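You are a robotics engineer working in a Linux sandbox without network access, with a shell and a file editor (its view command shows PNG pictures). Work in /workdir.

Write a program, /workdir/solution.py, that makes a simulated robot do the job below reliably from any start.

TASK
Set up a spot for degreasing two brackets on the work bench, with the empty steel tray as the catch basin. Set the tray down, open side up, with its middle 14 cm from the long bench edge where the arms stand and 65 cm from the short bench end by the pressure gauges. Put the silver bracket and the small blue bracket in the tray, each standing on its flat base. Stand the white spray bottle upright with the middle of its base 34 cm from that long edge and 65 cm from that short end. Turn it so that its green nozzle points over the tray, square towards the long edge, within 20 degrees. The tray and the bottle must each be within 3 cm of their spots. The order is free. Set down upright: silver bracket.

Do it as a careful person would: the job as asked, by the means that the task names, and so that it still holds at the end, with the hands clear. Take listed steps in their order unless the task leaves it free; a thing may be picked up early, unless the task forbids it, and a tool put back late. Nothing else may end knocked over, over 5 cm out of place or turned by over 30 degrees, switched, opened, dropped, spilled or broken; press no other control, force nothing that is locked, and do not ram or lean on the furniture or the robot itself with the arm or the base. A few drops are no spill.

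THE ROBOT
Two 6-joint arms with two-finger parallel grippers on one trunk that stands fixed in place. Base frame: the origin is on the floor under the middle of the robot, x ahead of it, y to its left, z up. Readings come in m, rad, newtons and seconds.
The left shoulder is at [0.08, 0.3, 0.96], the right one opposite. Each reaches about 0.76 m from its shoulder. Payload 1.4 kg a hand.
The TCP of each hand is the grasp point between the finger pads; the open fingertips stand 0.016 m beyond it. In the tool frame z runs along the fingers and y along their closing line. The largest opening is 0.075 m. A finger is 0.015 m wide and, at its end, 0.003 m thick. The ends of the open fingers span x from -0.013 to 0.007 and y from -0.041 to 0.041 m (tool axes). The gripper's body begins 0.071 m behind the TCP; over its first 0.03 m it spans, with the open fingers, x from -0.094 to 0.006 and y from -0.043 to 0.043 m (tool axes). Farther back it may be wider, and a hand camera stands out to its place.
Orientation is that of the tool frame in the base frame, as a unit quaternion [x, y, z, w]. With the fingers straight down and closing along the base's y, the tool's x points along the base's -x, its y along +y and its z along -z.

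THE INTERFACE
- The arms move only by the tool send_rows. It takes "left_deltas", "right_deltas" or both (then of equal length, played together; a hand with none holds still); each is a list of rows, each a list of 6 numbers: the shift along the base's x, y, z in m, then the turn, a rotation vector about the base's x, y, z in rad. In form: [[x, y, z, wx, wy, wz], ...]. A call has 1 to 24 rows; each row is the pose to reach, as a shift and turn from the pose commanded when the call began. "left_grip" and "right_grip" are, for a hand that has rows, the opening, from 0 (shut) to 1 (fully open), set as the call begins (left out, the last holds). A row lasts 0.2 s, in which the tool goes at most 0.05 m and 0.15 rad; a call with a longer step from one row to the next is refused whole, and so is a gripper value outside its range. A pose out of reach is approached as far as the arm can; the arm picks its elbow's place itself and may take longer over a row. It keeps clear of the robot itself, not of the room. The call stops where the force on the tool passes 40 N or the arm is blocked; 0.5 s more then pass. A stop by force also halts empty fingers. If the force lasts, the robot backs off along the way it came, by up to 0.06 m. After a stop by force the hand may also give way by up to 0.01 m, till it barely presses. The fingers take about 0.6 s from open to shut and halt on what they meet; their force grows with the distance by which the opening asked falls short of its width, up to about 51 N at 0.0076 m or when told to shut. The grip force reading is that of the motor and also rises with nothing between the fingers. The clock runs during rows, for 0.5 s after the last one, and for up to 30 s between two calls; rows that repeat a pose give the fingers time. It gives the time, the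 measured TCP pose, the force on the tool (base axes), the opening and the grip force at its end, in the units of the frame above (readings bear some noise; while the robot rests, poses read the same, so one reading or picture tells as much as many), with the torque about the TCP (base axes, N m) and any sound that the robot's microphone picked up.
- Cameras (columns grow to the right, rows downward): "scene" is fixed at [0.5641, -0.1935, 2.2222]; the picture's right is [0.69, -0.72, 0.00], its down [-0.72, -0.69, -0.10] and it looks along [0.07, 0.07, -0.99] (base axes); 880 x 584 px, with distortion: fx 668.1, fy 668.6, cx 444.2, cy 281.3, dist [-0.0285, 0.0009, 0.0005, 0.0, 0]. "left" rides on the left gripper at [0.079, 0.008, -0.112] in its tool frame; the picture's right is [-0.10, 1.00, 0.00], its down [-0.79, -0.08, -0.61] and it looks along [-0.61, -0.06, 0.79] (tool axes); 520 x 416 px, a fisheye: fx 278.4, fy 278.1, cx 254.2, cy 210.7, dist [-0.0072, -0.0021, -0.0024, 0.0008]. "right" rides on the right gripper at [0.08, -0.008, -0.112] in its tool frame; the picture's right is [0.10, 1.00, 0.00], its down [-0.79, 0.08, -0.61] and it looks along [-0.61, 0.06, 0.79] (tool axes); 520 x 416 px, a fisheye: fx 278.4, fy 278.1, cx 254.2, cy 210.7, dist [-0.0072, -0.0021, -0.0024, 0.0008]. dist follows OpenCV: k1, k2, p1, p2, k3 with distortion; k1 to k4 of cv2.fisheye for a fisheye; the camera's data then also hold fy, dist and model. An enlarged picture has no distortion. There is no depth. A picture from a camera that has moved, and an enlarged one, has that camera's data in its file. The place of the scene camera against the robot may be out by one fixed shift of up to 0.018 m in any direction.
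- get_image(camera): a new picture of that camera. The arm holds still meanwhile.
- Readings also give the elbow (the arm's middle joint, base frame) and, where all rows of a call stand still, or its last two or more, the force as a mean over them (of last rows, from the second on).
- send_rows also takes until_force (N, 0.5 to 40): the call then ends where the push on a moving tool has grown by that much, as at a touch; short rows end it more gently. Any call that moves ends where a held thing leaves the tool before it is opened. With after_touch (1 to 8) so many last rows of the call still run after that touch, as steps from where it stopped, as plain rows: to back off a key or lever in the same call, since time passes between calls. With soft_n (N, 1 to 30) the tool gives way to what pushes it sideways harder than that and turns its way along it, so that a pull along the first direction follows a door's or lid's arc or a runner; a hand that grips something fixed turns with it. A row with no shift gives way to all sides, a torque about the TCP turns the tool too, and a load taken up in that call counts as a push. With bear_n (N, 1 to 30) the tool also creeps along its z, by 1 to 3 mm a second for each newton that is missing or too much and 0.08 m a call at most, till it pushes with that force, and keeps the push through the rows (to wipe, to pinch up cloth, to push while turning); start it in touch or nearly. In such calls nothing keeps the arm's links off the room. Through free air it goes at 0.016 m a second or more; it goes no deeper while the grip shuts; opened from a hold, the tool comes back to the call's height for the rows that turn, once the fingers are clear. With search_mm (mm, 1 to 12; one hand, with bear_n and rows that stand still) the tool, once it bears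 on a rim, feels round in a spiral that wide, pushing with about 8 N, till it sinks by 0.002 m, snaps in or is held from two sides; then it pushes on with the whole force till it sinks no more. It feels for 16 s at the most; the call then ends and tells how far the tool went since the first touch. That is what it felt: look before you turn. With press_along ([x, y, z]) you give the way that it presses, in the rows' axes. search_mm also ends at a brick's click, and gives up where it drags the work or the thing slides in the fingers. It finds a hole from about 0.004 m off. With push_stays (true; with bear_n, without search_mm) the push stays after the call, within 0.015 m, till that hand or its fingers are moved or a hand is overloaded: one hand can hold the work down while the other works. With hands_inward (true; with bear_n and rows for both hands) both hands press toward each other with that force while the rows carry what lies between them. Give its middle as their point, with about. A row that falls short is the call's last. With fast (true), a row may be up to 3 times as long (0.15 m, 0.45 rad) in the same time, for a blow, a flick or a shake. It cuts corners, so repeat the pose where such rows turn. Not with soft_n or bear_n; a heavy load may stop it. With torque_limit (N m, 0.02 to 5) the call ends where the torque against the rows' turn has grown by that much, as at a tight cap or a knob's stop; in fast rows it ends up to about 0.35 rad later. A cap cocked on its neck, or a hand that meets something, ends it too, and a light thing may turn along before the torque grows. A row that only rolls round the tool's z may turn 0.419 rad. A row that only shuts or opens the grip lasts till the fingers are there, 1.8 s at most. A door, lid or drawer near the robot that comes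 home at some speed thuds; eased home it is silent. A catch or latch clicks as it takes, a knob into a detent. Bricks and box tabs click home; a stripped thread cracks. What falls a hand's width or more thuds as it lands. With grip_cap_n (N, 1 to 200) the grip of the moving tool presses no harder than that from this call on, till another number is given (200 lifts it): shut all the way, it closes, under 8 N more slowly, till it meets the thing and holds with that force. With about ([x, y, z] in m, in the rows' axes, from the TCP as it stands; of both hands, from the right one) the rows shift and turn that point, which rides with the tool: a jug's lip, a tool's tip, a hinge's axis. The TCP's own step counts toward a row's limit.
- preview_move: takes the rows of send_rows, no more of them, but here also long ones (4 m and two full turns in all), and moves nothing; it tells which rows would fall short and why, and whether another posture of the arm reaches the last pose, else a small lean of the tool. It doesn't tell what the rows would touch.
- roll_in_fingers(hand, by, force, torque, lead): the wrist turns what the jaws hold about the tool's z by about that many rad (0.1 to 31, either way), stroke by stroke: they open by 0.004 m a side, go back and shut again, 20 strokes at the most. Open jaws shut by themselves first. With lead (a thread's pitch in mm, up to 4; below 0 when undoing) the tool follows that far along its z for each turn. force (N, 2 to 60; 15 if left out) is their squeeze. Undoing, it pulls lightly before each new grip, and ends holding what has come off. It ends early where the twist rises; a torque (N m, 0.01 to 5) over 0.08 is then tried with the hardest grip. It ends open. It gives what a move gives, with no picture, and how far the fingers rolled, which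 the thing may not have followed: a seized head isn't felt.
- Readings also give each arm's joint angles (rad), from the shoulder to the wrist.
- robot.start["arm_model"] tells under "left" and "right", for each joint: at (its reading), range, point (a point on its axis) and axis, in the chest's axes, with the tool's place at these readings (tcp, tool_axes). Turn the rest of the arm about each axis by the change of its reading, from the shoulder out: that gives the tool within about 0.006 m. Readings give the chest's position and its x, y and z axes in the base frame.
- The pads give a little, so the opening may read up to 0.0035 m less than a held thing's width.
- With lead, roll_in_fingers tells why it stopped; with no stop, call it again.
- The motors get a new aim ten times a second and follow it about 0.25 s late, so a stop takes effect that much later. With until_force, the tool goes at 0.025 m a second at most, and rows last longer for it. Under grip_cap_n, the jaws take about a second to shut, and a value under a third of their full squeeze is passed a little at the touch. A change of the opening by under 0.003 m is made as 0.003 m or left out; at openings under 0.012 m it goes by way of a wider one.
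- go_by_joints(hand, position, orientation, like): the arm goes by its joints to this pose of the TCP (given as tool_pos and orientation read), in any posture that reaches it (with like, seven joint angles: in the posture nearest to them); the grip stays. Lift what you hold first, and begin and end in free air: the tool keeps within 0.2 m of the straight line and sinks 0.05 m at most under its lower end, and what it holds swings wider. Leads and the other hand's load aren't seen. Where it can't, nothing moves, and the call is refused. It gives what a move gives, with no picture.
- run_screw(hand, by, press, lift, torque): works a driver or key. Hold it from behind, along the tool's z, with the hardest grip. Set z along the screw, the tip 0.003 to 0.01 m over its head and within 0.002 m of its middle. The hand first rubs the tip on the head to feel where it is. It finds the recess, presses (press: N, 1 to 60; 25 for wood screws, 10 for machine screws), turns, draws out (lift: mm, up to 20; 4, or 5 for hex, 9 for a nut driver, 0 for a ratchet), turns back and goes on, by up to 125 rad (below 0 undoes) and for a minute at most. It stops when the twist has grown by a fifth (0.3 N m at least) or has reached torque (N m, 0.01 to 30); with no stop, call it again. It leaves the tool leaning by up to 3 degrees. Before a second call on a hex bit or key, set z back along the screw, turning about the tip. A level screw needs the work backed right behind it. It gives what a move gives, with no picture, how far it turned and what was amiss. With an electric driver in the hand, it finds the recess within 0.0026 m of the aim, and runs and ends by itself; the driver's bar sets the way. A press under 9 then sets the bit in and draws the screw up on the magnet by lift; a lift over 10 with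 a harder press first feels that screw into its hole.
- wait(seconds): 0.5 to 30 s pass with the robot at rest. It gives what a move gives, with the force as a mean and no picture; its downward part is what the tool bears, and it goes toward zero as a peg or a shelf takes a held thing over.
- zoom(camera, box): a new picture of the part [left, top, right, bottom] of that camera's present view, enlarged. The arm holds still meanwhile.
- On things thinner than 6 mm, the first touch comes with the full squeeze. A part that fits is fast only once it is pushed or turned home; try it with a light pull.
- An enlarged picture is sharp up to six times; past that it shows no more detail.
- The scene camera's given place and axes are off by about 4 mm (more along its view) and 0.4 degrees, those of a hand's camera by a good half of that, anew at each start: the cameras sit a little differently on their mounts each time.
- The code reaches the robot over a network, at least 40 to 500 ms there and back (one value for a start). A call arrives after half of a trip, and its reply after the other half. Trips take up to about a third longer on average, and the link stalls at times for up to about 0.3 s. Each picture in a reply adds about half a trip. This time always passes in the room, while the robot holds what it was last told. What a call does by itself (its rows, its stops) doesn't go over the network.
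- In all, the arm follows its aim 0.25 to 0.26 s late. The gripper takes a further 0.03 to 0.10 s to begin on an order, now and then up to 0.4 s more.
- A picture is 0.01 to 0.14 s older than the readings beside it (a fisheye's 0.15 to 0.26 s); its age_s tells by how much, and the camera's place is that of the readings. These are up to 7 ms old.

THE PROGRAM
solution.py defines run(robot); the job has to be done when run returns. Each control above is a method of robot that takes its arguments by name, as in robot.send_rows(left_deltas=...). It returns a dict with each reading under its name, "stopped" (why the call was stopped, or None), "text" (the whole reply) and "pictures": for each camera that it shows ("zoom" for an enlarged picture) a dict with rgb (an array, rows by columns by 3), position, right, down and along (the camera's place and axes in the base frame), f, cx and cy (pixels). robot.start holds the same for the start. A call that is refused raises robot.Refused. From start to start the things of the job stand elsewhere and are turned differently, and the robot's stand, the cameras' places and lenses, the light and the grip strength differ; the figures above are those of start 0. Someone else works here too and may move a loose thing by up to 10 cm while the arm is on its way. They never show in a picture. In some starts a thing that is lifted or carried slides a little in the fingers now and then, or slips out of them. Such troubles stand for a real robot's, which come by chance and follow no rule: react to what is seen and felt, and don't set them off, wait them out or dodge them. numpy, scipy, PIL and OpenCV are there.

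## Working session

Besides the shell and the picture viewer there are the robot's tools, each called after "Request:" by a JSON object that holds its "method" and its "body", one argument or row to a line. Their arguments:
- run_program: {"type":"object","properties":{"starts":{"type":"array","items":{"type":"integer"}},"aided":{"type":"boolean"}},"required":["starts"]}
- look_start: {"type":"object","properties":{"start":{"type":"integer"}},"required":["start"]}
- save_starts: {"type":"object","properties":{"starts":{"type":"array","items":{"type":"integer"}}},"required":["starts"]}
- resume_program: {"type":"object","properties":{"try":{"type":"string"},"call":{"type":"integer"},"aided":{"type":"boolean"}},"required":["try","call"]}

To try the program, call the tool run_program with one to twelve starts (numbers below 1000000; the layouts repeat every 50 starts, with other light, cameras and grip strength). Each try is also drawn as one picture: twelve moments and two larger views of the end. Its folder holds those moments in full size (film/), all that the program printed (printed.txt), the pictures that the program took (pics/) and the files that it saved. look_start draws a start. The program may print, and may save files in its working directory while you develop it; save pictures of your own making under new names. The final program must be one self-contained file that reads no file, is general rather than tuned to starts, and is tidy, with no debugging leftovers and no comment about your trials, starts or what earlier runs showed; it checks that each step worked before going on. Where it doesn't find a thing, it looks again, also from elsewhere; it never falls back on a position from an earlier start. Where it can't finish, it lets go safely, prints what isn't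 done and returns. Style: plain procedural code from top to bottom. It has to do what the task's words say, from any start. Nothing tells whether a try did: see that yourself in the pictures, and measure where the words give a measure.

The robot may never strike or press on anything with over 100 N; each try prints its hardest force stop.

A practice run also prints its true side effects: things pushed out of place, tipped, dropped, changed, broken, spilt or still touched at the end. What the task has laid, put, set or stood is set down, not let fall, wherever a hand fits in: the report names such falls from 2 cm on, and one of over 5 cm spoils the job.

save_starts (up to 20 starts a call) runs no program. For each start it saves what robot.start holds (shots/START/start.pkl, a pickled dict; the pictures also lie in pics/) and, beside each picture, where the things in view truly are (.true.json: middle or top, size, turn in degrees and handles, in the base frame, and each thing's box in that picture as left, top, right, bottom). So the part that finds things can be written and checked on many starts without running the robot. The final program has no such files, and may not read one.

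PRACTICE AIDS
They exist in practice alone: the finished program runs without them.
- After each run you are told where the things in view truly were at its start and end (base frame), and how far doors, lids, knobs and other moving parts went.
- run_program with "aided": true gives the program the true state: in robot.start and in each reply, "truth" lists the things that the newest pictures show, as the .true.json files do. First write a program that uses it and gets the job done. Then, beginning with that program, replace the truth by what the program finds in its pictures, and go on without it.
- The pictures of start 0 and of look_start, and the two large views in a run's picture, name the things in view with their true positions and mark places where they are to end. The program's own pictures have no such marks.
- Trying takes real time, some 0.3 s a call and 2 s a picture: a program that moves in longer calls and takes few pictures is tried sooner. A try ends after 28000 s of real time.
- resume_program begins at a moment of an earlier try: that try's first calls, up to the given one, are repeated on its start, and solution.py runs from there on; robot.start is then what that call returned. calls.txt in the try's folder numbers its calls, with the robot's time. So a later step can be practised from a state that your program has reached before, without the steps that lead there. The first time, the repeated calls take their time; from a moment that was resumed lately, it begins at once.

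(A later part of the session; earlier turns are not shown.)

```bash
cd /workdir/dev; cat src/30_arm.py; echo ======; head -200 src/40_plan.py
```

```text
# ---------------------------------------------------------------- the arms and the room they need

# Joints are heading, shoulder, elbow bend, wrist pitch, wrist yaw and roll.
UPPER_ARM, FOREARM, FOREARM_KINK, WRIST_LINK = 0.264, 0.2522, 0.2402, 0.074
WRIST_TO_TCP = np.array([0.0441, 0, 0.1663])
LINK_TO_TOOL = pose(turn=(0, np.pi / 2, 0))
JOINT_LOW = np.array([-1.5, -1.45, -9.0, -1.536, -1.536, -2.059])
JOINT_HIGH = np.array([1.5, 2.05, 2.8, 1.536, 1.536, 2.059])
CAMERA = np.array([0.079, 0, -0.112])
FULL_OPENING = 0.075


def arm_base(hand):
    return np.array([0.06, 0.3 if hand == "left" else -0.3, 0.96])


def arm_frames(hand, joints):
    """Poses of the elbow, the wrist and the tool."""
    heading, shoulder, bend, pitch, yaw, roll = np.moveaxis(joints, -1, 0)
    elbow = (pose(arm_base(hand), vector(0, 0, heading)) @ pose((0.02, 0, 0), vector(0, shoulder, 0))
             @ pose((0, 0, UPPER_ARM), vector(0, bend, 0)))
    wrist = elbow @ pose((0, 0, FOREARM), vector(0, FOREARM_KINK - np.pi / 2 + pitch, 0))
    tool = wrist @ pose((WRIST_LINK, 0, 0), vector(0, 0, yaw)) @ pose(turn=vector(roll, 0, 0))
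    return elbow, wrist, tool @ LINK_TO_TOOL @ pose(WRIST_TO_TCP)


def jacobian(hand, joints):
    tools = arm_frames(hand, joints + 1e-4 * np.vstack([np.zeros(6), np.eye(6)]))[2]
    return np.array([twist(tools[0], tool) for tool in tools[1:]]).T / 1e-4


def solve_arm(hand, tools):
    """Joints for tool poses, and the strain there: 0 when easy, infinite when out of reach."""
    centre = tools[..., :3, 3] - tools[..., :3, :3] @ WRIST_TO_TCP - arm_base(hand)
    heading = np.arctan2(centre[..., 1], centre[..., 0])
    link = pose(turn=vector(0, 0, -heading)) @ tools @ LINK_TO_TOOL.T
    dip = np.arctan2(-link[..., 2, 0], link[..., 0, 0])
    out = np.hypot(centre[..., 0], centre[..., 1]) - 0.02 - WRIST_LINK * np.cos(dip)
    up = centre[..., 2] + WRIST_LINK * np.sin(dip)
    span = np.hypot(out, up)
    bend = np.arccos(np.clip((span ** 2 - UPPER_ARM ** 2 - FOREARM ** 2) / (2 * UPPER_ARM * FOREARM), -1, 0.985))
    shoulder = np.arctan2(out, up) - np.arctan2(FOREARM * np.sin(bend), UPPER_ARM + FOREARM * np.cos(bend))
    joints = np.stack([heading, shoulder, bend, wrap(dip - shoulder - bend - FOREARM_KINK + np.pi / 2),
                       np.arcsin(np.clip(link[..., 1, 0], -1, 1)), np.arctan2(-link[..., 1, 2], link[..., 1, 1])], -1)
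    spare_turn = np.minimum(joints - JOINT_LOW, JOINT_HIGH - joints)
    spare_reach = UPPER_ARM + FOREARM - span
    strain = (2 * (ramp(spare_turn, 0.3, 0) ** 2).sum(-1) + 3 * ramp(spare_reach, 0.035, 0) ** 2
              + 2 * ramp(abs(joints[..., 4]), 0.7, 1.4) ** 2)
    return joints, np.where((spare_turn.min(-1) > 0.05) & (spare_reach > 0.003) & (abs(joints[..., 4]) < 1.35), strain, np.inf)


def hand_balls(opening):
    """Balls (x, y, z, radius) in the tool frame that fill the hand."""
    balls = []
    for z, back, thick in ((0.014, -0.013, 0.003), (0.004, -0.018, 0.006), (-0.008, -0.024, 0.011), (-0.022, -0.032, 0.016),
                           (-0.04, -0.045, 0.022), (-0.06, -0.075, 0.03)):
        for x in np.linspace(back + thick / 2, 0.007 - thick / 2, 3):
            balls += [(x, side * (opening + thick) / 2, z, thick / 2) for side in (-1, 1)]
    wide = max(0.028, opening / 2 + 0.022)
    balls += [(x, y, -0.087, 0.016) for x in (-0.079, -0.044, -0.009) for y in np.linspace(-wide, wide, 5)]
    balls += [(-0.044, 0, z, 0.036) for z in (-0.125, -0.166)]
    balls += [(*CAMERA, 0.016), (0.05, 0, -0.123, 0.008), (0.02, 0, -0.134, 0.008)]
    return np.array(balls)


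def arm_balls(hand, tools, opening):
    """Centres and radii of balls that fill the hand, the wrist and the forearm."""
    balls = hand_balls(opening)
    elbow, wrist, _ = arm_frames(hand, solve_arm(hand, tools)[0])
    centres = [apply(tools, balls[:, :3]), apply(wrist, np.array([(0, 0, 0), (WRIST_LINK, 0, 0.06)])),
               apply(elbow, vector(0, 0, np.linspace(0, 0.2, 4)))]
    return np.concatenate(centres, -2), np.r_[balls[:, 3], np.full(6, 0.042)]


def thing_balls(name):
    """Points along the edges of a thing's boxes."""
    points = []
    for low, high in SHAPES[name]["boxes"]:
        x, y = (np.linspace(a, b, int((b - a) / 0.025) + 2) for a, b in zip(low[:2], high[:2]))
        points.append(block(x, y, (low[2], high[2])))
    return np.vstack(points)


def box_gap(points, low, high):
    beyond = np.maximum(np.subtract(low, points), points - high)
    return np.linalg.norm(np.maximum(beyond, 0), axis=-1) + np.minimum(beyond.max(-1), 0)


def gap_to_things(world, centres, radii, ignore):
    """Per ball: the distance to the job's things and to whatever else is on the bench."""
    local = apply(np.linalg.inv(world["bench"]), centres)
    gaps = np.full(centres.shape[:-1], 0.1)
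    for height, distances in world["clutter"]:
        level = at(distances, local[..., 1::-1] / CLUTTER_CELL + CLUTTER_BORDER)
        above = local[..., 2] - height
        gaps = np.minimum(gaps, np.where(above > 0, np.hypot(np.maximum(level, 0), above), level) - radii)
    for name, place in world["places"].items():
        if name in ignore:
            continue
        local = apply(np.linalg.inv(place), centres)
        near = (np.hypot(local[..., 0], local[..., 1]) < SHAPES[name]["radius"] + 0.1) & (local[..., 2] < SHAPES[name]["height"] + 0.1)
        gap = np.min([box_gap(local[near], low, high) for low, high in SHAPES[name]["boxes"]], 0)
        gaps[near] = np.minimum(gaps[near], gap - np.broadcast_to(radii, near.shape)[near])
    return gaps


def arm_gap(world, hand, tools, opening, ignore=()):
    """The least distance from an arm to anything. The fingertips may come close to the bench."""
    centres, radii = arm_balls(hand, tools, opening)
    gaps = gap_to_things(world, centres, radii, ignore)
    bench = box_gap(apply(np.linalg.inv(world["bench"]), centres), (0, 0, -1), (BENCH_DEPTH, BENCH_LENGTH, 0))
    trunk = np.minimum(box_gap(centres, (-0.3, -0.48, 0), (0.14, 0.48, 0.92)),
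                       box_gap(centres, arm_base(hand) - (0.05, 0.05, 0.1), arm_base(hand) + (0.07, 0.05, 0.05)))
    fingertip = np.arange(len(radii)) < 18
    return np.minimum(gaps, np.minimum(bench + 0.014 * fingertip, trunk) - radii).min(-1)


def crowding(gap):
    """The cost of passing something at this distance."""
    return np.where(gap > -0.002, 4 * ramp(gap, 0.022, 0.002) ** 2 + 6 * ramp(gap, 0.004, -0.002), np.inf)


CLUTTER_CELL, CLUTTER_BORDER = 0.004, 25


def map_clutter(view, bench):
    """Distance maps to everything on the bench that the view leaves uncovered, as (height, map).

    Heights can't be seen from above: small things count as low, large equipment as tall.
    """
    size = (BENCH_DEPTH, BENCH_LENGTH)
    other = from_above(view, (view["thing"] * view["open"]).astype(np.float32), bench, size, CLUTTER_CELL) > 0.3
    other[:3] = False
    other = cv2.morphologyEx(np.pad(other, CLUTTER_BORDER).astype(np.uint8), cv2.MORPH_OPEN, np.ones((2, 2)), anchor=(0, 0))
    _, labels, stats, _ = cv2.connectedComponentsWithStats(other)
    area = stats[:, cv2.CC_STAT_AREA][labels] * other * CLUTTER_CELL ** 2
    maps = []
    for height, taken in ((0.045, area > 1.5e-4), (0.33, area > 60e-4)):
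        outside, inside = (cv2.distanceTransform(mask.astype(np.uint8), cv2.DIST_L2, 5) for mask in (~taken, taken))
        maps.append((height, np.minimum(outside - inside, 1000) * CLUTTER_CELL))
    return maps


======
# ---------------------------------------------------------------- planning

FINGERS_DOWN = pose(turn=(0, np.pi, 0))
LIFTS = np.array([0.016, 0.042, 0.056, 0.075])
CARRY_HEIGHTS = {BOTTLE: np.zeros(1), TRAY: LIFTS, SILVER: LIFTS, BLUE: LIFTS}


def leaning(heading, pitch, lean=0.0):
    """A tool pointing down, pitched towards a heading and leaned sideways."""
    return pose(turn=(0, 0, heading)) @ pose(turn=(lean, 0, 0)) @ pose(turn=(0, -pitch, 0)) @ FINGERS_DOWN


def pinch(spot, tip_height, turn, opening):
    """A tool whose fingertips stand over a spot with their lowest corner at a height."""
    corners = apply(turn, block((-0.013, 0.007), (-opening / 2, opening / 2), (0.016,)))
    middle = apply(turn, np.array([(-0.004, 0, 0.002)]))[0]
    return pose((spot[0] - middle[0], spot[1] - middle[1], tip_height - corners[:, 2].min())) @ turn


def list_grasps(name):
    """Ways to hold a thing, in its own frame.

    Each has the tool's pose before and after the shutting fingers have turned the thing,
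    the opening, a cost, and whether the thing can be set down upright from it.
    """
    grasps = []
    if name == BOTTLE:
        for pitch, skew in grid(np.radians((88, 94, 100, 106)), np.radians((-10, 0, 10))):
            tool = pose((0.004, 0, 0.2)) @ leaning(np.pi + skew, pitch)
            grasps.append((tool, tool, FULL_OPENING, 0.3 * abs(pitch - 1.64) + 8 * abs(skew), True))
    elif name == TRAY:
        walls = [((along, side * 0.0598), 0.0, 0.3 + 20 * abs(along)) for side in (-1, 1) for along in (-0.06, -0.03, 0, 0.03, 0.06)]
        walls += [((side * 0.0972, along), np.pi / 2, 1.5 + 30 * abs(along)) for side in (-1, 1)
                  for along in (-0.034, -0.027, -0.014, 0, 0.014, 0.027, 0.034)]
        for spot, heading, cost in walls:
            for flip, pitch, opening in grid((0, np.pi), np.radians((-24, -12, 0, 12, 24, 35, 44, 50, 54, 57)), (0.036, 0.024)):
                tool = pinch(spot, np.interp(pitch, (0.87, 1.0), (0.007, 0.011)), leaning(heading + flip, pitch), opening)
                grasps.append((tool, tool, opening, cost + 0.8 * (pitch - 0.2) ** 2 + 80 * (0.036 - opening), True))
    else:
        for flip, pitch, skew, lean, opening in grid((0, np.pi), np.radians((-36, -24, -12, 0, 12, 24, 35, 45, 52, 57)),
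                                                     np.radians((-40, -25, -10, 0, 10, 25, 40)),
                                                     np.radians((-24, -16, -8, 0, 8, 16, 24)), (0.052, 0.068)):
            if opening < 0.06 and (abs(skew) > 0.2 or abs(lean) > 0.2):
                continue
            tool = pinch((0, 0), 0.009, leaning(flip + skew, pitch, lean), opening)
            cost = 0.8 * (pitch - 0.2) ** 2 + 5 * abs(skew) + 12 * abs(lean)
            turned = skew if abs(skew) < 0.5 else 0.0
            grasps.append((tool, pose(turn=(0, 0, -turned)) @ tool, opening, cost, abs(lean) < 0.2))
    return grasps


def list_lying_grasps():
    """Ways to hold a fallen bracket: by the rim of its upper ear to tip it up, or across to shift it."""
    grasps = []
    for side, slant in grid((-1, 1), np.radians((12, 22, 32, 42, 50, 56, 65, 75, 85))):
        tool = pose((0, 0.011, 0.024)) @ leaning(-side * np.pi / 2, side * (np.pi / 2 - slant)) @ pose((0.004, 0, -0.006))
        grasps.append((tool, tool, 0.056, 0.0, True))
    middle = np.linalg.inv(ON_SIDE) @ pose((0, -0.019, -0.003))
    return grasps + [(middle @ tool, middle @ hold, FULL_OPENING, cost + 3, False)
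                     for tool, hold, opening, cost, _ in list_grasps(SILVER) if opening > 0.06]


def as_table(grasps):
    return dict(zip(("tools", "holds", "openings", "costs", "upright"), map(np.array, zip(*grasps))))


def grasps_of(world, name):
    return LYING_GRASPS if is_lying(world["places"][name]) else GRASPS[name]


GRASPS = {name: as_table(list_grasps(name)) for name in SHAPES}
LYING_GRASPS = as_table(list_lying_grasps())
STAND_OFFS = {BOTTLE: (0.125, 0.085, 0.04), TRAY: (0.085, 0.04), SILVER: (0.09, 0.045), BLUE: (0.09, 0.045)}
RELEASE_OPENINGS = {BOTTLE: 0.075, TRAY: 0.03, SILVER: 0.046, BLUE: 0.046}


def backed_off(tools, distance):
    return tools @ pose(vector(0, 0, -np.asarray(distance)))


def approach_lines(name, tools):
    """Tool poses along the straight way in to each grasp; the new axis comes last but two."""
    return backed_off(tools[..., None, :, :], np.linspace(0, STAND_OFFS[name][0], 5))


def reach_cost(name, hand, tools):
    """The strain of reaching a grasp along its line and of lifting from it."""
    poses = np.stack([tools, pose((0, 0, LIFTS[0])) @ tools, backed_off(tools, STAND_OFFS[name][0])], -3)
    return solve_arm(hand, poses)[1] @ (0.6, 0.3, 0.1)


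def pick_costs(world, name, hand):
    grasps = grasps_of(world, name)
    tools = world["places"][name] @ grasps["tools"]
    costs = grasps["costs"] + reach_cost(name, hand, tools)
    for opening in np.unique(grasps["openings"]):
        some = np.isfinite(costs) & (grasps["openings"] == opening)
        if some.any():
            costs[some] += crowding(arm_gap(world, hand, approach_lines(name, tools[some]), opening).min(-1))
    return costs


def in_tray(world, name, border=0.0):
    """Whether a bracket's plate lies inside the tray's walls, with a border to spare."""
    if TRAY not in world["places"] or name not in world["places"]:
        return False
    corners = apply(np.linalg.inv(world["places"][TRAY]) @ world["places"][name], SHAPES[name]["parts"][0])
    return bool((abs(corners[:, :2]) < (0.097 - border, 0.059 - border)).all())


def riders(world, name):
    """What moves along when a thing is moved."""
    return [name] + [other for other in BRACKETS if name == TRAY and in_tray(world, other, -0.01)]


def spot_pose(world, name):
    if name == BOTTLE:
        return world["bench"] @ pose((*BOTTLE_SPOT, 0), (0, 0, np.pi))
    return world["bench"] @ pose((*TRAY_SPOT, 0), (0, 0, np.pi / 2))


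def final_places(world, name):
    """The places in which a thing is done, and a cost for each."""
    if name == BOTTLE:
        short, turn = grid((0, 0.004, 0.008, 0.012, 0.016, 0.02), np.radians((-6, 0, 6))).T
        return spot_pose(world, name) @ pose(vector(short, 0, 0), vector(0, 0, turn)), 130 * short + 5 * abs(turn)
    if name == TRAY:
        turn = np.arange(24) * np.pi / 12
        return spot_pose(world, name) @ pose(turn=vector(0, 0, turn)), 6 * abs(wrap(turn, np.pi))
    along, turn = grid((-0.052, -0.044, -0.03, 0.03, 0.044, 0.052), np.arange(24) * np.pi / 12).T
    local = pose(vector(along, 0, TRAY_FLOOR), vector(0, 0, turn))
    corners = apply(local, SHAPES[name]["parts"][0])
    room = np.minimum(((0.094, 0.057) - abs(corners[..., :2])).min((1, 2)), 2 * abs(corners[..., 0]).min(1) + 0.004)
    places = world["places"][TRAY] @ local
    costs = crowding(room) + 25 * abs(abs(along) - 0.046)
    for other in BRACKETS:
        if other != name and other in world["places"] and not in_tray(world, other):
            nearer = apart(places, world["places"][other]) < apart(world["places"][TRAY], world["places"][other])
            costs = costs + 1.5 * nearer
    return places, costs


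def bench_places(world, name):
    """A grid of upright places on the near part of the bench that leave the others' spots free."""
    x, y, turn = grid(np.arange(SHAPES[name]["radius"] * 0.7 + 0.03, 0.3, 0.04), np.arange(0.35, 1.35, 0.04), np.arange(12) * np.pi / 6).T
    places = world["bench"] @ pose(vector(x, y, 0), vector(0, 0, turn))
    for other in (BOTTLE, TRAY):
        if other != name:
            places = places[apart(places, spot_pose(world, other)) > SHAPES[name]["radius"] + SHAPES[other]["radius"] + 0.02]
    return places


def resting_places(world, name, final):
    """Places on the bench from which the next grasp finishes the job, and a cost for each."""
    places, grasps = bench_places(world, name), GRASPS[name]
    onward = np.full(len(places), np.inf)
    plain = np.flatnonzero(grasps["upright"] & (grasps["costs"] < grasps["costs"].min() + (0.5 if name in BRACKETS else 1.6)))
    for hand in HANDS:
        tools = grasps["holds"][plain]
        finish = (reach_cost(name, hand, final[0][:, None] @ tools) + final[1][:, None]).min(0) + grasps["costs"][plain]
        for index in np.argsort(finish)[:12]:
            onward = np.minimum(onward, finish[index] + reach_cost(name, hand, places @ tools[index]))
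    return places, 5 + onward + 2 * apart(places, final[0][0]) + 3 * (apart(places, world["places"][name]) < 0.03)


def set_down_cost(world, name, hand, grasp, places):
    """The crowding met in setting a thing down at each place, opening the hand and backing off."""
    lines = approach_lines(name, places @ grasp)
    moving = riders(world, name)
    hand_gap = arm_gap(world, hand, lines, RELEASE_OPENINGS[name], moving).min(-1)
    own_gap = gap_to_things(world, apply(places, thing_balls(name)), 0.0, moving).min(-1)
    return crowding(hand_gap) + crowding(own_gap)


def plan_carry(world, name, hand, grasp, start, goal):
    """The lowest, freest way to carry a held thing from over one place to over another, or None."""
    moving, heights = riders(world, name), CARRY_HEIGHTS[name]
    own = thing_balls(name) - (0, 0, 0.008 if name == TRAY else 0)
    opening = 0.004 if name == TRAY else 0.03
    height_costs = 30 * (heights - heights[0]) + 6 * (heights > 0.05)

    def gaps(places):
        return np.minimum(arm_gap(world, hand, places @ grasp, opening, moving),
                          gap_to_things(world, apply(places, own), 0.0, moving).min(-1))

    a, b = start[:2, 3], goal[:2, 3]
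    share = np.linspace(0, 1, int(np.linalg.norm(b - a) / 0.018) + 7)
    sideways = (b - a)[::-1] * (1, -1) / max(np.linalg.norm(b - a), 1e-6)
    turn = wrap(yaw_of(goal) - yaw_of(start))
    tilts = pose(turn=np.linspace(*(twist(standing(0, 0, yaw_of(end)), end)[3:] @ standing(0, 0, yaw_of(end))[:3, :3]
                                    for end in (start, goal)), len(share)))
    tilts[:, 2, 3] = -apply(tilts, thing_balls(name))[..., 2].min(1)
    inward = np.linalg.inv(world["bench"])[0]
    least_at_start = min(gaps(start) - 0.004, 0.006)
    best, best_cost = None, np.inf
    for aside, where, sweep in [(aside, where, sweep) for aside in (0, -0.05, 0.05, -0.1, 0.1, -0.16, 0.16)
                                for where in ((0.5, 0.15, 0.85) if aside else (0.5,))
                                for sweep in (turn, turn - np.copysign(2 * np.pi, turn))]:
        detour = 5 * abs(aside) + 0.2 * abs(sweep)
        if detour >= best_cost:
```

```bash
cd /workdir/dev; tail -n +201 src/40_plan.py; echo ======; cat src/50_move.py
```

```text
            continue
        xy = a + share[:, None] * (b - a) + np.interp(share, (0, where, 1), (0, aside, 0))[:, None] * sideways
        places = standing(xy[:, :1], xy[:, 1:], yaw_of(start) + share[:, None] * sweep, heights) @ tilts[:, None]
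        strain = solve_arm(hand, places @ grasp)[1]
        if not np.isfinite(strain.min(1)).all() or (places[..., 3] @ inward).min() < min(start[:, 3] @ inward - 0.002, 0.05):
            continue
        gap = gaps(places)
        least = np.minimum(least_at_start + 0.25 * np.linalg.norm(xy - a, axis=1), 0.006)[:, None]
        costs = 0.2 * strain + np.where(gap > least, 4 * ramp(gap, 0.018, 0.002) ** 2, np.inf) + height_costs
        level = np.pad(costs.argmin(1), 1)
        steps = np.arange(len(share))
        raised = np.maximum.reduce([level[:-2], level[1:-1], level[2:]])
        level = np.where(np.isfinite(costs[steps, raised]), raised, level[1:-1])
        cost = detour + costs[steps, level].mean() + 0.5 * costs[steps, level].max()
        if cost < best_cost:
            best, best_cost = places[steps, level], cost
    return best, best_cost


def plan_transfer(world, name, targets, is_final, avoid=()):
    """The best hand, grasp and target for one pick and set-down, or None.

    targets are places with costs. Grasps that hold a thing tilted only serve to bring it nearer.
    """
    places, place_costs = (column[np.isfinite(targets[1])] for column in targets)
    if not len(places):
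        return None
    grasps, start = grasps_of(world, name), world["places"][name]
    any_grasp = is_lying(places[0]) if is_lying(start) else not is_final
    options = []
    for hand in HANDS:
        costs = np.where(grasps["upright"] | any_grasp, pick_costs(world, name, hand), np.inf)
        for failed in avoid:
            costs[failed["index"] % len(costs)] += 2.0 * (failed["name"] == name and failed["hand"] == hand)
        for index in np.argsort(costs)[:24]:
            if np.isfinite(costs[index]):
                total = (costs[index] + place_costs + reach_cost(name, hand, places @ grasps["holds"][index])
                         + 0.15 * abs(wrap(yaw_of(places) - yaw_of(start))))
                options.append((total.min(), hand, index, total))
    best, best_cost, carries = None, np.inf, 0
    for least, hand, index, total in sorted(options, key=lambda option: option[0]):
        if least >= best_cost - 0.3 or (best and carries >= 6) or carries >= 16:
            break
        tool, hold = grasps["tools"][index], grasps["holds"][index]
        few = np.argsort(total)[:150]
        few = few[np.isfinite(total[few])]
        total = total[few] + set_down_cost(world, name, hand, hold, places[few])
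        if total.min() >= best_cost - 0.3:
            continue
        target = few[total.argmin()]
        carries += 1
        path, cost = plan_carry(world, name, hand, hold, start @ tool @ np.linalg.inv(hold), places[target])
        if total.min() + cost < best_cost:
            best_cost = total.min() + cost
            best = {"name": name, "hand": hand, "index": index, "grasp": tool, "hold": hold, "opening": grasps["openings"][index],
                    "target": places[target], "final": is_final, "cost": best_cost, "path": path}
    return best


def tipping_costs(world, name, places):
    """How hard it is to tip up a bracket that is laid down at each of these places, without turning it round."""
    by_rim = LYING_GRASPS["tools"][LYING_GRASPS["upright"]]
    yaws = np.unique(yaw_of(places).round(2), return_inverse=True)[1]
    costs = []
    for hand in HANDS:
        picks, ends = (places[:, None] @ tilt @ by_rim for tilt in (ON_SIDE, HALF_UP))
        ending = reach_cost(name, hand, ends)
        cost = reach_cost(name, hand, picks) + np.array([ending[yaws == yaw].min(0) for yaw in range(yaws.max() + 1)])[yaws]
        reached = np.isfinite(cost)
        cost[reached] += crowding(arm_gap(world, hand, picks[reached], 0.056, (name,)))
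        costs.append(cost.min(1))
    return np.min(costs, 0)


def plan_righting(world, name, avoid):
    """A transfer that tips a fallen bracket back on its base or, failing that, lays it down more handily."""
    start, places = world["places"][name], bench_places(world, name)
    costs = 5 + 3 * apart(places, start) + abs(wrap(yaw_of(places) - yaw_of(start)))
    return (plan_transfer(world, name, (places @ HALF_UP, costs), False, avoid)
            or plan_transfer(world, name, (places @ ON_SIDE, 0.3 * costs + tipping_costs(world, name, places)), False, avoid))


def plan_towards_goal(world, name, avoid):
    """A transfer that finishes a thing or, where that is hard, makes it easier."""
    if is_lying(world["places"][name]):
        return plan_righting(world, name, avoid)
    final = final_places(world, name)
    plan = plan_transfer(world, name, final, True, avoid)
    if plan is None or plan["cost"] > 8:
        plan = cheapest([plan, plan_transfer(world, name, resting_places(world, name, final), False, avoid)])
    return plan


def cheapest(plans):
    return min(filter(None, plans), key=lambda plan: plan["cost"], default=None)


def without(world, names):
    return dict(world, places={name: place for name, place in world["places"].items() if name not in names})


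def swept_room(world, plan):
    """Centres and radii of balls that fill the room which a plan needs."""
    ends = np.array([world["places"][plan["name"]] @ plan["grasp"], plan["target"] @ plan["hold"]])
    tools = np.vstack([*approach_lines(plan["name"], ends), plan["path"] @ plan["hold"]])
    centres, radii = arm_balls(plan["hand"], tools, plan["opening"])
    own = apply(plan["path"], thing_balls(plan["name"])).reshape(-1, 3) - (0, 0, LIFTS[0])
    return np.vstack([centres.reshape(-1, 3), own]), np.r_[np.tile(radii, len(tools)), np.zeros(len(own))]


def plan_clearing(world, plan, others, avoid):
    """A plan that moves one of the other things out of the way of a plan, or None."""
    centres, radii = swept_room(world, plan)
    for name in others:
        alone = dict(world, places={name: world["places"][name]}, clutter=[])
        if gap_to_things(alone, centres, radii, ()).min() > 0.004:
            continue
        low = centres[:, 2] - radii < BENCH_TOP + SHAPES[name]["height"] + 0.015
        settled = dict(world, places={**world["places"], TRAY: spot_pose(world, TRAY)})
        places, costs = resting_places(world, name, final_places(settled, name))
        room = cKDTree(centres[low, :2]).query(places[:, :2, 3])[0] - SHAPES[name]["radius"]
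        clearing = plan_transfer(world, name, (places, costs + crowding(room - 0.02)), False, avoid)
        if clearing:
            return clearing
    return None


def plan_next(world, undone, failures, moves):
    """The next transfer: bottle and tray come first, and what is in their way is moved aside."""
    ready = [name for name in undone if name in world["places"] and (name not in BRACKETS or TRAY not in undone)]
    if ready and ready[0] in BRACKETS:
        return cheapest([plan_towards_goal(world, name, failures) for name in ready])
    for name in ready:
        plan = plan_towards_goal(world, name, failures)
        if plan is None or plan["cost"] > 9 or plan["path"][:, 2, 3].max() > BENCH_TOP + 0.045:
            others = [other for other in (*BRACKETS, TRAY) if other in world["places"] and other not in riders(world, name)
                      and moves[other] < 3 and (plan is None or other in BRACKETS)]
            free = plan_towards_goal(without(world, others), name, failures)
            if free and (plan is None or free["cost"] < plan["cost"] - 1):
                plan = plan_clearing(world, free, others, failures) or plan
        if plan:
            return plan
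    return None


def plan_transit(world, hand, start, goal, opening):
    """Tool poses that take the empty hand to a pose by its joints, clear of everything; or None."""
    ends = solve_arm(hand, np.array([start, goal]))[0]
    end_gaps = arm_gap(world, hand, np.array([start, goal]), opening)
    share = np.linspace(0, 1, 17)[:, None]
    random = np.random.default_rng(0)
    best, best_cost = None, np.inf
    for spread, count in ((0, 1), (0.3, 60), (0.6, 120), (0.9, 200)):
        via = ends[0] + random.uniform(0.5 - spread / 2, 0.5 + spread / 2, (count, 6)) * (ends[1] - ends[0])
        via += spread * random.normal(size=(count, 6)) * (0.4, 0.7, 0.7, 0.7, 0.4, 0.3) - spread * np.array([0, 0.5, 0, 0, 0, 0])
        via = np.clip(via, np.maximum(JOINT_LOW + 0.1, (-9, -1.1, 0.3, -9, -1.2, -9)), np.minimum(JOINT_HIGH - 0.1, (9, 9, 9, 9, 1.2, 9)))[:, None]
        joints = np.concatenate([ends[0] + share * (via - ends[0]), via + share[1:] * (ends[1] - via)], 1)
        tools = arm_frames(hand, joints)[2]
        travel = np.cumsum(np.linalg.norm(np.diff(tools[..., :3, 3], axis=1, prepend=tools[:, :1, :3, 3]), axis=-1), 1)
        wanted = np.minimum.reduce([np.full(travel.shape, 0.04), end_gaps[0] - 0.004 + 0.2 * travel,
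                                    end_gaps[1] - 0.004 + 0.2 * (travel[:, -1:] - travel)])
        lacking = np.maximum(wanted - arm_gap(world, hand, tools, opening), 0).max(1)
        costs = np.where(lacking < 0.02, 100 * lacking + travel[:, -1] + 0.1 * abs(np.diff(joints, axis=1)).sum((1, 2)), np.inf)
        if costs.min() < best_cost:
            best, best_cost = tools[costs.argmin()], costs.min()
            if lacking[costs.argmin()] < 0.003:
                break
    return best




def plan_lookouts(world, view, points):
    """Free poses of a hand, high over the bench's edge, in the order of how well its camera shows some points."""
    hand = view["camera"]
    joints = np.random.default_rng(0).uniform((-1.1, -0.6, 0.5, -1.3, -1.1, -1.9), (1.1, 0.9, 2.3, 1.3, 1.1, 1.9), (30000, 6))
    tools = arm_frames(hand, joints)[2]
    inward = tools[..., 3] @ np.linalg.inv(world["bench"])[0]
    tools = tools[(tools[:, 2, 3] > BENCH_TOP + 0.15) & (tools[:, 0, 3] > 0.25) & (inward < 0.12) & (tools[:, 1, 3] * arm_base(hand)[1] > 0)]
    shown = at(view["open"], project(view, apply(tool_pose(world, hand) @ np.linalg.inv(tools), points)))
    rays = apply(tools, CAMERA[None]) - points
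    detail = rays[..., 2] / np.linalg.norm(rays, axis=-1) ** 2
    best = tools[np.argsort(-(shown * detail).mean(1))[:100]]
    return best[arm_gap(world, hand, best, FULL_OPENING) > 0.04]
======
# ---------------------------------------------------------------- moving

PARK = {hand: pose(arm_base(hand), (0, 0, heading)) @ pose((0.22, 0, 0.14)) @ leaning(0, np.radians(45))
        for hand, heading in zip(HANDS, (0.55, -0.55))}
BRISK, CAREFUL, SLOW = (0.04, 0.11, 14), (0.02, 0.08, 4), (0.012, 0.05, 3)  # shift and turn per row, rows per call

# Per joint: its stiffness, and the most that its command may run ahead of it.
STIFFNESS = np.array([80, 80, 80, 10, 10, 10])
MOST_LEAD = np.array([0.04, 0.05, 0.05, 0.1, 0.08, 0.08])


def read_pose(world, hand):
    reading = world["reading"]
    return pose(reading[hand + "_tool_pos"], Rotation.from_quat(reading[hand + "_orientation"]).as_rotvec())


def read_joints(world, hand):
    return solve_arm(hand, read_pose(world, hand))[0]


def tool_pose(world, hand):
    """Where the tool truly is, as far as the errors of the joints' readings are known."""
    return arm_frames(hand, read_joints(world, hand) - world["misread"][hand])[2]


def grip_width(world, hand):
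    return world["reading"][hand + "_gripper_width"]


def send(world, hand, rows, opening):
    """Play rows with one hand. Returns why the call was stopped, or None."""
    arguments = {hand + "_deltas": np.asarray(rows, float).tolist()}
    if opening is not None:
        arguments[hand + "_grip"] = float(np.clip(opening / FULL_OPENING, 0, 1))
    world["reading"] = world["robot"].send_rows(**arguments)
    if world["reading"]["stopped"]:
        world["aim"][hand] = read_joints(world, hand)
    return world["reading"]["stopped"]


def resample(poses, pace, gentle_ends):
    """Poses along a path, one for each row."""
    poses = np.array(poses)
    turns = Rotation.from_matrix(poses[:, :3, :3])
    lengths = np.maximum(np.linalg.norm(np.diff(poses[:, :3, 3], axis=0), axis=1) / pace[0],
                         (turns[1:] * turns[:-1].inv()).magnitude() / pace[1])
    marks = np.r_[0, np.cumsum(lengths + 1e-6)]
    speeds = np.ones(int(marks[-1]) + 1)
    if gentle_ends:
        speeds = np.r_[0.6, speeds[1:], 0.4]
    times = np.minimum(marks[-1] * np.cumsum(speeds) / speeds.sum(), marks[-1])
    return pose(vector(*(np.interp(times, marks, poses[:, axis, 3]) for axis in range(3))), Slerp(marks, turns)(times).as_rotvec())


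def follow(world, hand, path, pace, opening=None, lift=None):
    """Take the tool through a list of poses. Returns why it was stopped, or None.

    The joints are soft, so their commands run ahead: by what they were last seen to lag or,
    where lift is given, by what pulls upward with that force.
    """
    poses = resample([tool_pose(world, hand), *path], pace, False)
    for leg in np.array_split(poses, -(-len(poses) // pace[2])):
        aims = solve_arm(hand, leg)[0] + world["misread"][hand]
        if lift is None:
            aims += np.clip(world["aim"][hand] - read_joints(world, hand), -MOST_LEAD, MOST_LEAD)
        else:
            aims += [lift * jacobian(hand, joints)[2] / STIFFNESS for joints in aims]
        aims = np.clip(aims, JOINT_LOW, JOINT_HIGH)
        commands = arm_frames(hand, np.vstack([world["aim"][hand], aims]))[2]
        rows = [twist(commands[0], command) for command in resample(commands, pace, True)]
        if len(rows) > 24:
            return "the arm has fallen behind"
        world["aim"][hand] = aims[-1]
        stopped = send(world, hand, rows, opening)
        if stopped:
            return stopped
    return None


def settle(world, hand, goal, tries):
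    """Go straight to a pose, and go on till the tool is there. Returns why it was stopped, or None."""
    for _ in range(tries):
        error = twist(tool_pose(world, hand), goal)
        if abs(error[2]) < 0.002 and np.linalg.norm(error[:3]) < 0.003 and np.linalg.norm(error[3:]) < 0.025:
            break
        stopped = follow(world, hand, [goal], SLOW)
        if stopped:
            return stopped
    return None


def set_opening(world, hand, opening):
    return send(world, hand, np.zeros((4, 6)), opening)


def go_to(world, hand, goal, opening):
    """Take the empty hand to a pose through free air. Returns what went wrong, or None."""
    path = plan_transit(world, hand, tool_pose(world, hand), goal, opening)
    if path is None:
        return "there is no free way for the arm"
    return follow(world, hand, path[1:], BRISK, opening)


def park(world, hand):
    """Take a hand off the bench and out of the scene camera's sight."""
    for _ in range(4):
        tool = tool_pose(world, hand)
        if np.linalg.norm(tool[:3, 3] - PARK[hand][:3, 3]) < 0.03 or not go_to(world, hand, PARK[hand], grip_width(world, hand)):
            return
        follow(world, hand, [pose((-0.015, 0, 0.05)) @ tool_pose(world, hand)], CAREFUL)


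def raise_and_park(world, hand):
    """The first move, made before anything is known: up above the bench top, then back."""
    world["aim"][hand] = read_joints(world, hand)
    tool = tool_pose(world, hand)
    lifted = pose((0, 0, max(BENCH_TOP + 0.11 - tool[2, 3], 0))) @ tool
    ends = solve_arm(hand, np.array([lifted, PARK[hand]]))[0]
    follow(world, hand, arm_frames(hand, np.linspace(ends[0], ends[1], 12))[2], BRISK)
```

```bash
cd /workdir/dev; cat src/60_look.py; echo ======; cat src/70_job.py
```

```text
# ---------------------------------------------------------------- looking

SURE = 0.66  # a fit from above that is this good ends the search
LEAST_FROM_ABOVE = {BOTTLE: 0.5, TRAY: 0.5, SILVER: 0.6, BLUE: 0.6}
LEAST_FROM_HAND = 0.47

# Spreads of what is misread: the scene camera's shift in x and y, then the left and the right arm's joints.
FIRST_DOUBT = np.diag(np.r_[0.012, 0.012, np.tile((0.018, 0.032, 0.028, 0.028, 0.032, 0.035), 2)] ** 2)
SIGHTING_NOISE = np.array([0.005, 0.005, 0.004, 0.022, 0.022, 0.035])


def cover_arms(world, view):
    for hand in HANDS:
        centres, radii = arm_balls(hand, tool_pose(world, hand), grip_width(world, hand))
        sizes = radii * view["f"] / np.linalg.norm(centres - view["position"], axis=1)
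        for (u, v), size in zip(project(view, centres), sizes):
            cv2.circle(view["open"], (int(u), int(v)), int(1.2 * size) + 3, 0, -1)


def look(world, camera, box=None):
    """A new view from a camera, or an enlarged part of it, with the robot itself covered."""
    if box is None:
        picture = world["robot"].get_image(camera=camera)["pictures"][camera]
    else:
        picture = world["robot"].zoom(camera=camera, box=box)["pictures"]["zoom"]
    if camera == "scene":
        view = analyse(corrected(picture, world["correction"]))
        cover_arms(world, view)
    else:
        tool = tool_pose(world, camera)
        view = analyse(corrected(picture, tool @ np.linalg.inv(read_pose(world, camera))))
        cover(view, [apply(tool, part) for part in gripper_outline(grip_width(world, camera))], 3)
    view["camera"] = camera
    return view


def zoom_in(world, view, name, guess):
    """The part of a view round the guessed place of a thing, enlarged, with the other things covered."""
    reach = SHAPES[name]["radius"] + 0.05
    corners = project(view, guess[:3, 3] + block((-reach, reach), (0,), (0, SHAPES[name]["height"])))
    middle = (corners.min(0) + corners.max(0)) / 2
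    size = np.array(view["open"].shape[::-1])
    half = min(max(np.linalg.norm(corners - middle, axis=1).max(), 40), size[1] / 2)
    middle = np.clip(middle, half, size - half)
    close = look(world, view["camera"], np.r_[middle - half, middle + half].round().astype(int).tolist())
    for other, place in world["places"].items():
        if other not in (name, TRAY):
            cover_thing(close, other, place)
    return close


def check_from_above(world, name):
    """Where the scene camera shows a thing, at the height and near the place that it is known to have; or None."""
    known = world["places"][name]
    shape = LYING_SHAPES[name] if is_lying(known) else SHAPES[name]
    place, quality = search_near(shape, zoom_in(world, world["scene"], name, known), known, known[:3, 3], on_bench(0.25))
    return place if quality > LEAST_FROM_ABOVE[name] else None


def still_there(world, name):
    place = check_from_above(world, name)
    return place is not None and apart(place, world["places"][name]) < 0.008


def resting(world, name, place, lying):
    """A thing's place made level, upright or lying, on the bench or on the tray's floor."""
    level = standing(place[0, 3], place[1, 3], yaw_of(place)) @ (ON_SIDE if lying else np.eye(4))
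    if name in BRACKETS and in_tray(dict(world, places={**world["places"], name: level}), name, -0.01):
        level[2, 3] += TRAY_FLOOR
    return level


def find(world, view, name):
    """Check the likely places of a thing in enlarged parts of a view. Returns its place or None.

    A bracket that was seen before may since have fallen over, or into the tray, where its colour doesn't stand out.
    """
    last = world["last_seen"].get(name)
    guesses = ([] if last is None else [last]) + search_bench(name, view, world["bench"])[:4]
    may_have_fallen = last is not None and name in BRACKETS
    if may_have_fallen and TRAY in world["places"]:
        guesses += list(world["places"][TRAY] @ pose(block((-0.055, 0, 0.055), (-0.022, 0.022), (0,))))
    best, best_quality = None, LEAST_FROM_ABOVE[name]
    for index, guess in enumerate(guesses):
        if any(apart(guess, other) < 0.015 for other in guesses[:index]) or not at(view["open"], project(view, guess[:3, 3])) + (index == 0):
            continue
        close = zoom_in(world, view, name, guess)
        for lying in (False, True)[:1 + may_have_fallen]:
            start = resting(world, name, guess, lying)
            place, quality = search_near((LYING_SHAPES if lying else SHAPES)[name], close, start, start[:3, 3],
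                                         on_bench(3.0 if name in BRACKETS else 0.25))
            if quality > best_quality:
                best, best_quality = resting(world, name, place, lying), quality
            if quality > SURE:
                return best
    return best


def survey(world):
    """Find the things and everything else on the bench in the scene camera's pictures."""
    view = world["scene"] = look(world, "scene")
    world["last_seen"], world["places"] = {**world["last_seen"], **world["places"]}, {}
    for name in (BOTTLE, TRAY, BLUE, SILVER):
        place = find(world, view, name)
        if place is not None:
            world["places"][name] = place
            if name != TRAY:
                cover_thing(view, name, place)
    map_bench(world)


def map_bench(world):
    for name, place in world["places"].items():
        cover(world["scene"], [apply(place, part) for part in SHAPES[name]["parts"]], 4)
    world["clutter"] = map_clutter(world["scene"], world["bench"])


def view_of(world, hand, points):
    """Take a hand to where its camera shows some points of the bench well. Returns that view or None."""
    for tool in plan_lookouts(world, look(world, hand), apply(world["bench"], points))[:5]:
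        if not go_to(world, hand, tool, FULL_OPENING):
            set_opening(world, hand, FULL_OPENING)
            return look(world, hand)
    return None


def look_around(world):
    """Look with the hand cameras for what the scene camera doesn't show."""
    for hand, first in (("left", 0.85), ("right", 0.45), ("left", 0.55), ("right", 0.7)):
        missing = [name for name in SHAPES if name not in world["places"]]
        if not missing:
            break
        view = view_of(world, hand, grid(np.linspace(0.02, 0.45, 5), first + np.linspace(0, 0.4, 5), (0,)))
        for name in missing if view else ():
            place = find(world, view, name)
            if place is not None:
                world["places"][name] = place
        park(world, hand)
    map_bench(world)


def locate_bench(world):
    """Find the bench from above and, where neither end shows there, with a hand camera. Returns whether that worked."""
    found = find_bench(look(world, "scene")) or find_bench(look(world, "scene"))
    if not found:
        return False
    world["bench"], world["correction"], end_seen = found
    if end_seen:
        return True
    survey(world)
    for farthest in (0.45, 0.3, 0.6):
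        view = view_of(world, "right", grid(np.linspace(-0.03, 1.0, 8), np.linspace(-0.12, farthest, 6), (0,)))
        offset = view and end_offset(view, world["scene"], world["bench"])
        park(world, "right")
        if offset is not None:
            world["bench"] = world["bench"] @ pose((0, offset, 0))
            return True
    return False


def misread_slope(world, hand):
    """How each thing that may be misread displaces what a hand camera sees."""
    slope = np.zeros((6, 14))
    slope[:2, :2] = np.eye(2)
    first = 2 + 6 * HANDS.index(hand)
    slope[:, first:first + 6] = jacobian(hand, read_joints(world, hand))
    return slope


def sighting_spread(world, hand):
    """The covariance between where a hand camera sees a thing and where the scene camera does."""
    slope = misread_slope(world, hand)
    return slope @ world["doubt"] @ slope.T + np.diag(SIGHTING_NOISE ** 2)


def calibrate(world, hand, name, seen):
    """Learn from a sighting how the joints and the scene camera are misread (a Kalman step).

    Returns the sighting as it reads after that.
    """
    tool, slope = tool_pose(world, hand), misread_slope(world, hand)
    surprise = twist(tool, seen @ np.linalg.inv(world["places"][name]) @ tool)
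    gain = world["doubt"] @ slope.T @ np.linalg.inv(sighting_spread(world, hand))
    world["doubt"] = world["doubt"] - gain @ slope @ world["doubt"]
    shift, left, right = np.split(gain @ surprise, (2, 8))
    world["misread"] = {"left": world["misread"]["left"] + left, "right": world["misread"]["right"] + right}
    move = pose((*shift, 0))
    world["correction"], world["bench"] = move @ world["correction"], move @ world["bench"]
    world["scene"] = corrected(world["scene"], move)
    world["places"] = {other: move @ place for other, place in world["places"].items()}
    return tool_pose(world, hand) @ np.linalg.inv(tool) @ seen


def sight(world, hand, name, guess, slack, held=None):
    """Look for a thing near a guess with a hand camera. Returns its place or None."""
    view = look(world, hand)
    if held:
        cover_thing(view, held, world["places"][held])
    shape = LYING_SHAPES[name] if is_lying(guess) else HAND_SHAPES[name]
    pivot = guess if slack[3] > 0.1 else tool_pose(world, hand)
    place, quality = search_near(shape, view, guess, pivot[:3, 3], slack)
    return place if quality > LEAST_FROM_HAND else None


======
# ---------------------------------------------------------------- picking up and setting down

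HELD_WIDTHS = {BOTTLE: (0.022, 0.037), TRAY: (0.0008, 0.012), SILVER: (0.022, 0.042), BLUE: (0.022, 0.042)}
SLIDING = np.array([0.004, 0.004, 0.01, 0.11, 0.11, 0.22])  # how far a bracket may shift and turn in the fingers
LEANING = np.array([0.007, 0.007, 0.006, 0.2, 0.2, 0.25])  # and how far where it rests on something else
BOTTLE_LIFT = 4.0  # newtons; the full bottle's whole weight would bend the arm too far, so it skims the bench


def goal_anchor(world, name):
    return world["places"][TRAY] if name in BRACKETS and TRAY in world["places"] else spot_pose(world, name)


def target_of(world, plan):
    return goal_anchor(world, plan["name"]) @ plan["offset"]


def may_lean(world, name):
    """Whether a bracket is so close to the tray's walls or to another thing that it may rest on it."""
    edges = apply(world["places"][name], SHAPES[name]["points"])
    return name in BRACKETS and gap_to_things(dict(world, clutter=[]), edges, 0.0, (name,)).min() < 0.003


def holds(world, hand, name):
    return HELD_WIDTHS[name][0] < grip_width(world, hand) < HELD_WIDTHS[name][1]


def pick_up(world, plan):
    """Home in on a thing and shut the fingers on it. Returns what went wrong, or None."""
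    name, hand, grasp = plan["name"], plan["hand"], plan["grasp"]
    stand_offs, askew = STAND_OFFS[name], may_lean(world, name)
    trouble = go_to(world, hand, backed_off(world["places"][name] @ grasp, stand_offs[0]), plan["opening"])
    if trouble:
        return trouble
    seen, slack = world["places"][name], 1.2 * np.sqrt(np.diag(sighting_spread(world, hand)))
    for stage, stand_off in enumerate(stand_offs):
        seen = sight(world, hand, name, seen, np.maximum(slack, askew * LEANING))
        if seen is None or (stage == 0 and apart(seen, world["places"][name]) > 0.015 and not plan["repeated"] and not still_there(world, name)):
            return "the hand camera doesn't show it where it was"
        seen, slack = seen if askew else calibrate(world, hand, name, seen), SIGHTING_NOISE
        if np.isinf(solve_arm(hand, seen @ grasp)[1]):
            return "it is out of reach"
        trouble = settle(world, hand, backed_off(seen @ grasp, stand_off - 0.005), 1)
        if not trouble and stand_off != stand_offs[-1]:
            trouble = follow(world, hand, [backed_off(seen @ grasp, stand_offs[stage + 1])], CAREFUL)
        if trouble:
            return trouble
    trouble = settle(world, hand, seen @ grasp, 3)
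    if trouble or np.linalg.norm(twist(tool_pose(world, hand), seen @ grasp)[:3]) > 0.01:
        return trouble or "the hand doesn't get there"
    plan["shut"] = True
    set_opening(world, hand, 0)
    return None if holds(world, hand, name) else "the fingers missed it"


def held_place(world, plan):
    """Where the held thing is, going by the hand."""
    world["places"][plan["name"]] = tool_pose(world, plan["hand"]) @ np.linalg.inv(plan["hold"])
    return world["places"][plan["name"]]


def allow_for(world, plan, place):
    """Correct the hold for a held thing that is seen in a place."""
    plan["hold"] = np.linalg.inv(place) @ tool_pose(world, plan["hand"])


def watch_hold(world, plan):
    """See whether a bracket has slid in the fingers."""
    held = held_place(world, plan)
    seen = sight(world, plan["hand"], plan["name"], held, SLIDING)
    if seen is not None and np.linalg.norm((seen - held)[:3, 3]) > 0.004:
        allow_for(world, plan, pose((seen - held)[:3, 3]) @ held)


def take_aim(world, plan):
    """Measure how the held thing stands to its target. Returns what is wrong, or None."""
    name, hand, held = plan["name"], plan["hand"], held_place(world, plan)
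    if name not in BRACKETS:
        seen = check_from_above(world, name)
        if seen is not None:
            allow_for(world, plan, seen)
        return None
    tray = sight(world, hand, TRAY, world["places"][TRAY], 1.5 * SIGHTING_NOISE, name)
    if (tray is None or apart(tray, world["places"][TRAY]) > 0.012) and not plan["repeated"] and not still_there(world, TRAY):
        return "the tray isn't where it was"
    if tray is not None:
        allow_for(world, plan, pose((target_of(world, plan) - tray @ plan["offset"])[:3, 3] * (1, 1, 0)) @ held)
    return None


def skim(world, hand, path, pace):
    """Follow a short path with the bottle. Where the robot takes the lag from its weight for a block, lift less."""
    stopped = follow(world, hand, path, pace, lift=world["lift"])
    while stopped and "blocked" in stopped and world["lift"] > 0.6 * BOTTLE_LIFT:
        world["lift"] -= 0.7
        stopped = follow(world, hand, path[-1:], pace, lift=world["lift"])
    return stopped


def convey(world, plan, places):
    """Take the held thing through some places. Returns why it was stopped, or None."""
    for leg in np.array_split(places, len(places) // 4 + 1):
        if plan["name"] in BRACKETS:
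            watch_hold(world, plan)
        stopped = (skim if plan["name"] == BOTTLE else follow)(world, plan["hand"], leg @ plan["hold"], CAREFUL)
        if stopped:
            return stopped
    return None


def carry(world, plan):
    """Carry the held thing to its target and set it down; in trouble, take it back. Returns what went wrong, or None."""
    name, hand = plan["name"], plan["hand"]
    start, path = held_place(world, plan), plan["path"].copy()
    path[:, :2, 3] += np.linspace((start - path[0])[:2, 3], (target_of(world, plan) - path[-1])[:2, 3], len(path))
    lifted = path[0] @ plan["hold"]
    trouble = skim(world, hand, [lifted], SLOW) if name == BOTTLE else settle(world, hand, lifted, 4)
    trouble = trouble or convey(world, plan, path[1:])
    if not trouble and plan["final"]:
        trouble = take_aim(world, plan)
    if trouble and holds(world, hand, name):
        convey(world, plan, path[apart(path, held_place(world, plan)).argmin()::-1])
    if holds(world, hand, name):
        set_down(world, name, hand, (start if trouble else target_of(world, plan)) @ plan["hold"])
    held = held_place(world, plan)
    world["places"][name] = resting(world, name, held, is_lying(held))
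    return trouble


def set_down(world, name, hand, goal):
    """Bring the held thing down at a pose of the tool until the bench or the tray bears it."""
    if name == BOTTLE:
        skim(world, hand, [goal], SLOW)
        short = np.clip(twist(tool_pose(world, hand), goal)[:3], -0.012, 0.012) * (1, 1, 0)
        skim(world, hand, [pose(short) @ goal], SLOW)
    elif not settle(world, hand, pose((0, 0, 0.01)) @ goal, 3):
        stalls = 0
        for _ in range(10):
            height = tool_pose(world, hand)[2, 3]
            if stalls >= (2 if height < goal[2, 3] + 0.007 else 4) or follow(world, hand, [pose((0, 0, height - 0.005 - goal[2, 3])) @ goal], SLOW):
                break
            stalls = stalls + 1 if height - tool_pose(world, hand)[2, 3] < 0.002 else 0
    follow(world, hand, [tool_pose(world, hand)], SLOW, lift=0.0)


def let_go(world, plan):
    """Open the fingers, back off the way the hand came and park."""
    name, hand = plan["name"], plan["hand"]
    opening = min(max(RELEASE_OPENINGS[name], grip_width(world, hand) + 0.018), FULL_OPENING)
    for _ in range(3):
        if plan["shut"] and grip_width(world, hand) < opening - 0.004:
            set_opening(world, hand, opening)
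    tool = tool_pose(world, hand)
    if apart(tool, world["places"][name]) < SHAPES[name]["radius"] + 0.05:
        lifted = pose((0, 0, 0 if name == BOTTLE else 0.022)) @ tool
        follow(world, hand, [lifted, backed_off(lifted, STAND_OFFS[name][0] - 0.03 * (name != BOTTLE))], CAREFUL)
    park(world, hand)


# ---------------------------------------------------------------- the job

MOST_CYCLES = 20


def is_done(world, name):
    """Whether a thing is where it belongs. Until it has been moved often, a margin is asked for."""
    if name not in world["places"]:
        return False
    place, fussy = world["places"][name], world["moves"][name] < 4 and len(riders(world, name)) == 1
    if name in BRACKETS:
        return in_tray(world, name) and not is_lying(place) and not (fussy and may_lean(world, name))
    spot = spot_pose(world, name)
    limit = 0.026 if not fussy else 0.024 if name == BOTTLE else 0.016
    return apart(place, spot) < limit and (name == TRAY or abs(wrap(yaw_of(place) - yaw_of(spot))) < np.radians(14))


def run(robot):
    world = {"robot": robot, "reading": robot.start, "aim": {}, "misread": dict.fromkeys(HANDS, np.zeros(6)),
             "doubt": FIRST_DOUBT, "correction": np.eye(4), "places": {}, "last_seen": {}, "lift": BOTTLE_LIFT,
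             "moves": dict.fromkeys(SHAPES, 0)}
    for hand in HANDS:
        raise_and_park(world, hand)
    if not locate_bench(world):
        print("Nothing is done: the bench wasn't found.")
        return
    failures, last_failed = [], None
    for cycle in range(MOST_CYCLES + 1):
        survey(world)
        look_around(world)
        undone = [name for name in SHAPES if not is_done(world, name)]
        if not undone or cycle == MOST_CYCLES:
            break
        plan = plan_next(world, undone, failures, world["moves"])
        if plan is None:
            break
        name = plan["name"]
        plan.update(offset=np.linalg.inv(goal_anchor(world, name)) @ plan["target"], repeated=name == last_failed, shut=False)
        trouble = pick_up(world, plan) or carry(world, plan)
        let_go(world, plan)
        last_failed = name if trouble else None
        if trouble:
            print(f"The {name} wasn't set down as planned: {trouble}.")
            failures.append(plan)
            world["doubt"] = world["doubt"] + 0.15 * FIRST_DOUBT
        else:
            world["moves"][name] += 1
    print("Not done: " + ", ".join(undone) + "." if undone else "The job is done.")
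```

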